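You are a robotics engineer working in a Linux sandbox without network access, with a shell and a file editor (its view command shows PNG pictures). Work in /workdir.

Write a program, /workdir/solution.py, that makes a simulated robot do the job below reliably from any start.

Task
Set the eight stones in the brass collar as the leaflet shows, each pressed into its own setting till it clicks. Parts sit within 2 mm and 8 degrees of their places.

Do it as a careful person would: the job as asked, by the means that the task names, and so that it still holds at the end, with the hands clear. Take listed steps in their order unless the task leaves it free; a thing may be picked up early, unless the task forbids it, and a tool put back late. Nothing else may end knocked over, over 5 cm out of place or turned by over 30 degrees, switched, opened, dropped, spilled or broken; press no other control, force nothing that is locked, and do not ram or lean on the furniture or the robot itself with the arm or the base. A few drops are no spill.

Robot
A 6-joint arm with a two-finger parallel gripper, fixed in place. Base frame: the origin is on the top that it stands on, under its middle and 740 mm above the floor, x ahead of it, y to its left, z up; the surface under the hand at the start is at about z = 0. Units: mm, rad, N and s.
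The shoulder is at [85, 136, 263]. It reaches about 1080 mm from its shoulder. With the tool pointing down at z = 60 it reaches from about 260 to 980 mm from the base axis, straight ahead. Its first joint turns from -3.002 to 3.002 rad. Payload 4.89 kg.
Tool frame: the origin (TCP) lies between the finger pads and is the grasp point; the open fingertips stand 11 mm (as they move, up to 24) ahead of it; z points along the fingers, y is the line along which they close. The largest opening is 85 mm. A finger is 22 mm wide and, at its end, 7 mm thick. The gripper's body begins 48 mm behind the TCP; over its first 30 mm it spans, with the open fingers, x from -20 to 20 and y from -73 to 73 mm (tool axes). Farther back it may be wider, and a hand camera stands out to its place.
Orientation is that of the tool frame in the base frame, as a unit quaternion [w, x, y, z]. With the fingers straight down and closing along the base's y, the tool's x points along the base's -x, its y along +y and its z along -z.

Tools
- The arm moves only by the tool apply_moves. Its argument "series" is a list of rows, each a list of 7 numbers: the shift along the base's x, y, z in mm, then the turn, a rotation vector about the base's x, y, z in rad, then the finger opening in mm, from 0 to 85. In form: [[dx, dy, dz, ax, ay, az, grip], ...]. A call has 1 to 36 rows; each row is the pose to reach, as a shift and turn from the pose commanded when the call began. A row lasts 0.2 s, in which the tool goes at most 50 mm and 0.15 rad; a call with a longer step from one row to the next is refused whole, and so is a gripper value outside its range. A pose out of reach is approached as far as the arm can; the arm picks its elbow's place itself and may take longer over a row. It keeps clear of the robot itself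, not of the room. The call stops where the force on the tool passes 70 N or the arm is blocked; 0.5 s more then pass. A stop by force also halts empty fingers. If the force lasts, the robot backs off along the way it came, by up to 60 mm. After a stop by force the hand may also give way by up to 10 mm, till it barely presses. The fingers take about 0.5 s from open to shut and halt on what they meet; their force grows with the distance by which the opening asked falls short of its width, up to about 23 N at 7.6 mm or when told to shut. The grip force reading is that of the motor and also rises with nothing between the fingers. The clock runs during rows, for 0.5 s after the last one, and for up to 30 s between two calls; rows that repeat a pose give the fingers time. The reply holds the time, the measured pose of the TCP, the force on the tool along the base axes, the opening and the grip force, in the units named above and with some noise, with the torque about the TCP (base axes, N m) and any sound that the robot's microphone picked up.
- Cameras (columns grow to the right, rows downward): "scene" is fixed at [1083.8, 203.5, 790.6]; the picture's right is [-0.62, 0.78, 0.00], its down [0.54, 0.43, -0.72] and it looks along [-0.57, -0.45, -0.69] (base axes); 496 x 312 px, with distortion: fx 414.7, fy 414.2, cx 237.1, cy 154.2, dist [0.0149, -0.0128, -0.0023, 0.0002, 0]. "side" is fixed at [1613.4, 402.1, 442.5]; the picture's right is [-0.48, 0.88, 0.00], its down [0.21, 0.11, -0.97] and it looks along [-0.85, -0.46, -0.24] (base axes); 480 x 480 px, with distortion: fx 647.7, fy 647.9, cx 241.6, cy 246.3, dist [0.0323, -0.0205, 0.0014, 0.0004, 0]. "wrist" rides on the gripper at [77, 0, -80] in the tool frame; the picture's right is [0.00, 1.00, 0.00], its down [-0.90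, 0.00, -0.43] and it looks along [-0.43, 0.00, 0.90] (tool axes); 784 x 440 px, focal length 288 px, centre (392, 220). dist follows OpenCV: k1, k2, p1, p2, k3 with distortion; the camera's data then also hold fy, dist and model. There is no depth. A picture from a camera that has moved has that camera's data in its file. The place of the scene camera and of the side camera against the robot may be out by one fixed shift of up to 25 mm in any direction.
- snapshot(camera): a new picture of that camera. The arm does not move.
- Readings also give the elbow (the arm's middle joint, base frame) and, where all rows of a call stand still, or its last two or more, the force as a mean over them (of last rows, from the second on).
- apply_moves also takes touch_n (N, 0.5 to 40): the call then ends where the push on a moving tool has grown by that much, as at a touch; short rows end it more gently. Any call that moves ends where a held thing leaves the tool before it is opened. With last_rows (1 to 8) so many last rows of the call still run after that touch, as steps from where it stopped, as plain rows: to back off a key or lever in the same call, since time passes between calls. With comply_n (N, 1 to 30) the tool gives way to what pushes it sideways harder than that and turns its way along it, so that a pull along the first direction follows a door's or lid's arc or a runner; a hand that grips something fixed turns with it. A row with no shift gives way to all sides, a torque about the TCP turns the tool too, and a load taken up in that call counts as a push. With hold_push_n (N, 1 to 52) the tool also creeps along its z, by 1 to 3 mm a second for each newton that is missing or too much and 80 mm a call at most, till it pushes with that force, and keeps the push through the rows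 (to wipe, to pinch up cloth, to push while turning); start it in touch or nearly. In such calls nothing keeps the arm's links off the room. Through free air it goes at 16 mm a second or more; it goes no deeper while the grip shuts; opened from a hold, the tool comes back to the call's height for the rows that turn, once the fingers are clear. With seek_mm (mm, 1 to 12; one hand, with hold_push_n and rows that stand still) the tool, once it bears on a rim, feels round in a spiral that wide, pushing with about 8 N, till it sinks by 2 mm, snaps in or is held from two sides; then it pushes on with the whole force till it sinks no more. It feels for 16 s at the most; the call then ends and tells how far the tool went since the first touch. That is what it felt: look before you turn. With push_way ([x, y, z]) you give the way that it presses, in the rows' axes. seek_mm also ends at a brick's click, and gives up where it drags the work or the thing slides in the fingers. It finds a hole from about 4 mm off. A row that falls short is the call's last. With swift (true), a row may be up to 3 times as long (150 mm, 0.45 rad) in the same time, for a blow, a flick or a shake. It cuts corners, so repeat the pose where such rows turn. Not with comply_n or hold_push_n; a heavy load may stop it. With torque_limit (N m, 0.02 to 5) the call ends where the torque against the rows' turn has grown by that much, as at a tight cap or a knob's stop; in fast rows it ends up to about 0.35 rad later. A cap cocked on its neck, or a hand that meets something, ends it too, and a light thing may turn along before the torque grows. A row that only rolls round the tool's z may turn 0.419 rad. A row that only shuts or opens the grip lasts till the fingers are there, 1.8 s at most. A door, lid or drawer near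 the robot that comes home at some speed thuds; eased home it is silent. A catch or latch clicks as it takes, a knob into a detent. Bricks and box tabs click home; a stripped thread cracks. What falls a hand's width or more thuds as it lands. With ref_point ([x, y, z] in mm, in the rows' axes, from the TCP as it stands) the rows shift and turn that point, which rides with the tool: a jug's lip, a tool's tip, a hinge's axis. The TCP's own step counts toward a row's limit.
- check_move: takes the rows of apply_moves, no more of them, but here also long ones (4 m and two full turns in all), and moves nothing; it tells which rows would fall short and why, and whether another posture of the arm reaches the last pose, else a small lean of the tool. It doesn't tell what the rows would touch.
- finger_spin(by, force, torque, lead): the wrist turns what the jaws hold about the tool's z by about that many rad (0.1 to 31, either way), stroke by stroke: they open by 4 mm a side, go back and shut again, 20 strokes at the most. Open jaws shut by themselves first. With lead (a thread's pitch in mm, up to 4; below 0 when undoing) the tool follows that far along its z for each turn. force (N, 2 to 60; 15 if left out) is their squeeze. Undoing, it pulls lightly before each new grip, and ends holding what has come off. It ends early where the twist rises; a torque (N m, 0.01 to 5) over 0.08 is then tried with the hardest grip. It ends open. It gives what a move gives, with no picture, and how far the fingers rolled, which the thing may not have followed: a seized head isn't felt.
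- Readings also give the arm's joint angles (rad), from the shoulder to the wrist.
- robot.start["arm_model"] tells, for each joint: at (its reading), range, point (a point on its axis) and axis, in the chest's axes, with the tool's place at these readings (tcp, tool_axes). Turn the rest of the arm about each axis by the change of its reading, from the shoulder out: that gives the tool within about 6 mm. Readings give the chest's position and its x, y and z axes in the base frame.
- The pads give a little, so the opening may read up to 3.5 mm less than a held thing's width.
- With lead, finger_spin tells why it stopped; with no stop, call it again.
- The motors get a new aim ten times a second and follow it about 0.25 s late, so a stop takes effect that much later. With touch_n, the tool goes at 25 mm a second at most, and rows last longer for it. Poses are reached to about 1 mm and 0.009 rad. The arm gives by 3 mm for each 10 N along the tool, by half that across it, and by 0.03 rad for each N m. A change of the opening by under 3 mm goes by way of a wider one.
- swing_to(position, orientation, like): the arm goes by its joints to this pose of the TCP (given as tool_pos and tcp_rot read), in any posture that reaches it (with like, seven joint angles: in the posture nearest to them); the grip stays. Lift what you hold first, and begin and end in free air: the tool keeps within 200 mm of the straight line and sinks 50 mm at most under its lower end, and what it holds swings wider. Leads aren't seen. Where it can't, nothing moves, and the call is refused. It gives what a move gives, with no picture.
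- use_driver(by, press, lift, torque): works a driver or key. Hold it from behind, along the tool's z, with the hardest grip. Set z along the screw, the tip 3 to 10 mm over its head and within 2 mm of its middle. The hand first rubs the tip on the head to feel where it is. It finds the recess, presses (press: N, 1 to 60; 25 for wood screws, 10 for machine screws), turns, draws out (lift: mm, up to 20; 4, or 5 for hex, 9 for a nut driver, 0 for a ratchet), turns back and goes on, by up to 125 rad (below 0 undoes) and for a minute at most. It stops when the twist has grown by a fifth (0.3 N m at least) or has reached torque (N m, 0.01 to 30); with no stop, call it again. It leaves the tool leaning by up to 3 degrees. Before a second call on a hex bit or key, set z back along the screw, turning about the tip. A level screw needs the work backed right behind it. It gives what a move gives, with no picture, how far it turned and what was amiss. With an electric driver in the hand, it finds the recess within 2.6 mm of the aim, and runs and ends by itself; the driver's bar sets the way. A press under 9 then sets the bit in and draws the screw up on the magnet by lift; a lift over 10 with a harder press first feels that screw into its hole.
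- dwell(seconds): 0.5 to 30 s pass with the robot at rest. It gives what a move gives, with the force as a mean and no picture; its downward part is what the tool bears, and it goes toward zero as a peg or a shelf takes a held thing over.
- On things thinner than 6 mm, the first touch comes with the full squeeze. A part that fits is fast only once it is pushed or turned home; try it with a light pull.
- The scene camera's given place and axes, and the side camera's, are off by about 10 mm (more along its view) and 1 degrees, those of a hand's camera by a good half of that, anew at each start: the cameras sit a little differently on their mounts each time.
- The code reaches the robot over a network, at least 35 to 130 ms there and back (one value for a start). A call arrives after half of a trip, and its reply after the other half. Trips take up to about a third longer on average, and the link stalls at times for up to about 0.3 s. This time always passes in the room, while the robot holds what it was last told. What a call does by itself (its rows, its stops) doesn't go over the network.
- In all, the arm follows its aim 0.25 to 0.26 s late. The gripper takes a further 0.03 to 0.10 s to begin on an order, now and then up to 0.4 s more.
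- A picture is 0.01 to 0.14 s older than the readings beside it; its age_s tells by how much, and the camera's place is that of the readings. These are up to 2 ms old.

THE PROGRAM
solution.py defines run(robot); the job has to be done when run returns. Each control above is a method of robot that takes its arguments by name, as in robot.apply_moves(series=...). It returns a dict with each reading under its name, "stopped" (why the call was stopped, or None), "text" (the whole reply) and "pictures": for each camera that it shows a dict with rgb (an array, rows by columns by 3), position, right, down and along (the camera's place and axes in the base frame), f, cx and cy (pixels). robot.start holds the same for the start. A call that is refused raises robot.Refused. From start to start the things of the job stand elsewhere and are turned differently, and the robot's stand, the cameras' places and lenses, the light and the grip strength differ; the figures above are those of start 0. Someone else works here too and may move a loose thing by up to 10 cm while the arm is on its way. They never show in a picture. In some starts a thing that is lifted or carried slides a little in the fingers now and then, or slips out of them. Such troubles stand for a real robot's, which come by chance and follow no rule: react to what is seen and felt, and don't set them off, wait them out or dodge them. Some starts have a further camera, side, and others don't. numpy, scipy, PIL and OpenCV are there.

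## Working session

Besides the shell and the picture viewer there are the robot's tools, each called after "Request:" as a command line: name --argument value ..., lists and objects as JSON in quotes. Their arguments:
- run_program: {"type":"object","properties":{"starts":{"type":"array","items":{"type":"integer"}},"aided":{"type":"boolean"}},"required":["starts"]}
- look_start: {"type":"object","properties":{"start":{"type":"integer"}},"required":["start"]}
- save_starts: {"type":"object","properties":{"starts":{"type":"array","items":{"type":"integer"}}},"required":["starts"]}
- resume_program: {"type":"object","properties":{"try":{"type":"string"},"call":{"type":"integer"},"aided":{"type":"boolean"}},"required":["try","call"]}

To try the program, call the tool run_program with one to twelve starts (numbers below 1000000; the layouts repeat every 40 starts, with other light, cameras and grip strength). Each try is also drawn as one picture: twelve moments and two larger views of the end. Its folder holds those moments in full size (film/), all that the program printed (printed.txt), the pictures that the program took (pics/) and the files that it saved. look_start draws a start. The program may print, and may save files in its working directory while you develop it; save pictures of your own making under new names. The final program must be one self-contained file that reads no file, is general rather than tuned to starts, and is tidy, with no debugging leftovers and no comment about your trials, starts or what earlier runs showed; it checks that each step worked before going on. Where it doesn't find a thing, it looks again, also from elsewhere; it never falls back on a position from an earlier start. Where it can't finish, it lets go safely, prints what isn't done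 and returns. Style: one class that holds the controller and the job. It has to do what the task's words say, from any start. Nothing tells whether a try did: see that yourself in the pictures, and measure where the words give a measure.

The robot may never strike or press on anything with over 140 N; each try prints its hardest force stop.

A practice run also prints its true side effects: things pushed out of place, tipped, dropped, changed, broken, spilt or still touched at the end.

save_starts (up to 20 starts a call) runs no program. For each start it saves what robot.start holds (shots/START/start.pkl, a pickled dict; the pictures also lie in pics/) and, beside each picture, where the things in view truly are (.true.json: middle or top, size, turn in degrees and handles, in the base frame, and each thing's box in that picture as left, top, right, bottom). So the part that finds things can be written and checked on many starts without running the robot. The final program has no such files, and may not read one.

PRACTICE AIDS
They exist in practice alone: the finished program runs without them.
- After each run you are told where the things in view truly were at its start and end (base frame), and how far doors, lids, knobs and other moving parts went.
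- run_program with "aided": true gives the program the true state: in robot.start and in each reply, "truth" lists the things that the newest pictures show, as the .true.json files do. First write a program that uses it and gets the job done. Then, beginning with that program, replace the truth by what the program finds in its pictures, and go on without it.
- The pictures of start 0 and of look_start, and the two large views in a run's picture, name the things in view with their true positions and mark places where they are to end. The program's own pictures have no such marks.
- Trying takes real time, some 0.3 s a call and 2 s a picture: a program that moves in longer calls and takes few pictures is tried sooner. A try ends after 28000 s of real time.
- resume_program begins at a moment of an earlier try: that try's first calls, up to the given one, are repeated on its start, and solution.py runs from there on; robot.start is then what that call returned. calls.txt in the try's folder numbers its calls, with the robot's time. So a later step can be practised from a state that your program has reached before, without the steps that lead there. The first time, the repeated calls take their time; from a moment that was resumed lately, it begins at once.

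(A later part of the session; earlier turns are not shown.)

View /workdir/dev/end24.png

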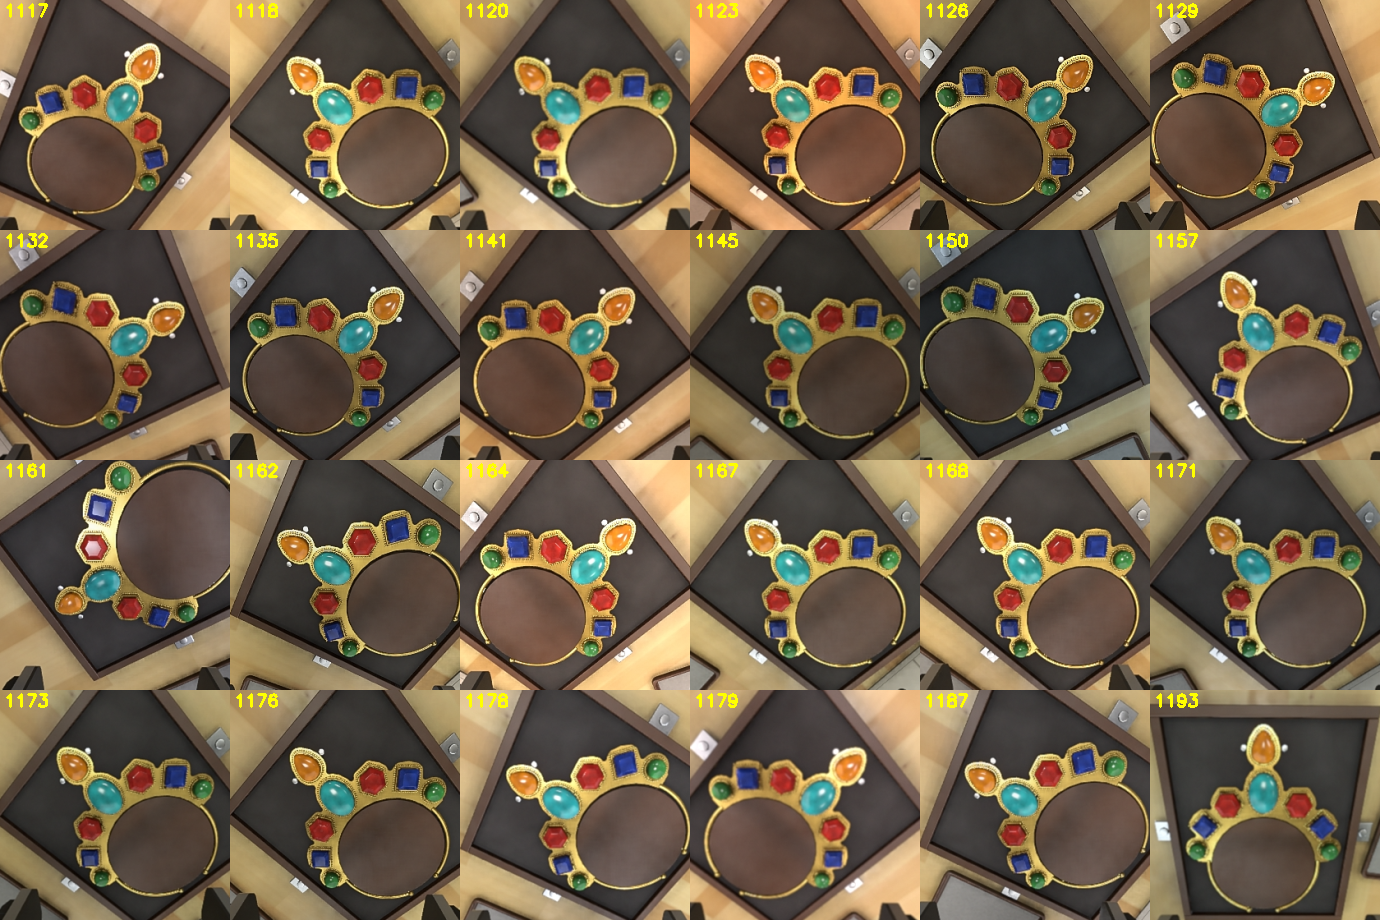

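```bash
cd /workdir && cmp solution.py dev/solution_final_v7.py && echo identical && python3 -m py_compile solution.py && wc -l solution.py && grep -n "^class \|^def \|^import \|^from " solution.py; echo ---; grep -n -i "open(\|truth\|pickle\|imwrite\|np.load\|np.save\|debug\|TODO" solution.py; echo ---; grep -n "print(" solution.py
```

```text
identical
1516 solution.py
6:from itertools import product
7:from types import SimpleNamespace
9:import cv2
10:import numpy as np
11:from numpy.linalg import inv, norm
12:from scipy import ndimage
13:from scipy.spatial.transform import Rotation
18:def frame(position=(0, 0, 0), turn=(0, 0, 0)):
25:def level(x, y, z, yaw):
29:def spun(yaw):
33:def raised(pose, by):
37:def about(pivot, turn):
42:def apply(pose, points):
47:def turn_between(start, end):
51:def gap_between(one, other):
56:def yaw_of(pose):
60:def tilt_of(pose):
64:def unit(vectors):
68:def ellipse(a, b, taper=0.0):
73:def grid(span, step):
79:def look_up(raster, step, points):
86:def disc(radius):
90:def box_distance(points, low, high):
94:def robust_fit(residual, x, sigma, rounds=5):
128:def girdle_grip(outline, yaw, symmetry, flats):
137:def stone_model(outline, rings, places, symmetry, flats):
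160:def underside(kind, pose):
176:def collar_outline():
189:def board_raster():
235:def stand_distance(points):
241:def tool_pose(position, yaw, lean=0.0):
246:def posture(tool):
269:def tip_ahead(opening):
274:def finger_hulls(opening):
284:def finger_points(shut, opening):
294:def path_between(start, end, arc=False, pace=40.0):
341:def cue_tables():
354:def make_view(picture, mount=None, opening=None, holder=CAMERA):
376:def project(view, points, camera=None):
381:def onto_plane(view, pixel, z):
386:def cover(view, solids, grow=0):
395:def sample(image, pixels, kind=cv2.INTER_LINEAR):
400:def in_sight(hidden, pixels):
406:def tidy_mask(mask, gaps, specks):
411:def colour_cue(view, kind):
422:def rim_mask(view):
428:def stone_mask(view):
432:def carve(views, masks, hidden, points):
441:def find_edges(view, pixels, normals, cue, reach):
460:def misfit(view, points, edges, normals, camera=None):
464:def silhouette(view, solid):
477:def fit_stone(kind, views, pose, sigma, reaches=(5, 2.5, 2), axes=np.eye(4)):
511:def refit_stone(kind, views, pose, floors):
524:def stone_poses(kind, views, place):
541:def underside_edge(kind, view, pose):
553:def likeliest_pose(kind, views, poses, floors):
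568:def on_tray(view, solid):
574:def collar_edges(view, collar, reach, hidden):
584:def match_board(view, centre, span, yaws, step):
609:def leaflet_card(half=LEAFLET_HALF):
614:def match_leaflet(views, board):
639:def colour_patches(view, kind, hidden):
675:class CollarSetter:
1515:def run(robot):
---
---
1481:            print(f"Trouble: {trouble}")
1487:                print(f"Trouble while getting the hand free: {trouble}")
1512:        print(f"Not set: {', '.join(self.missing())}" if self.missing() else "All eight stones are set.")
```

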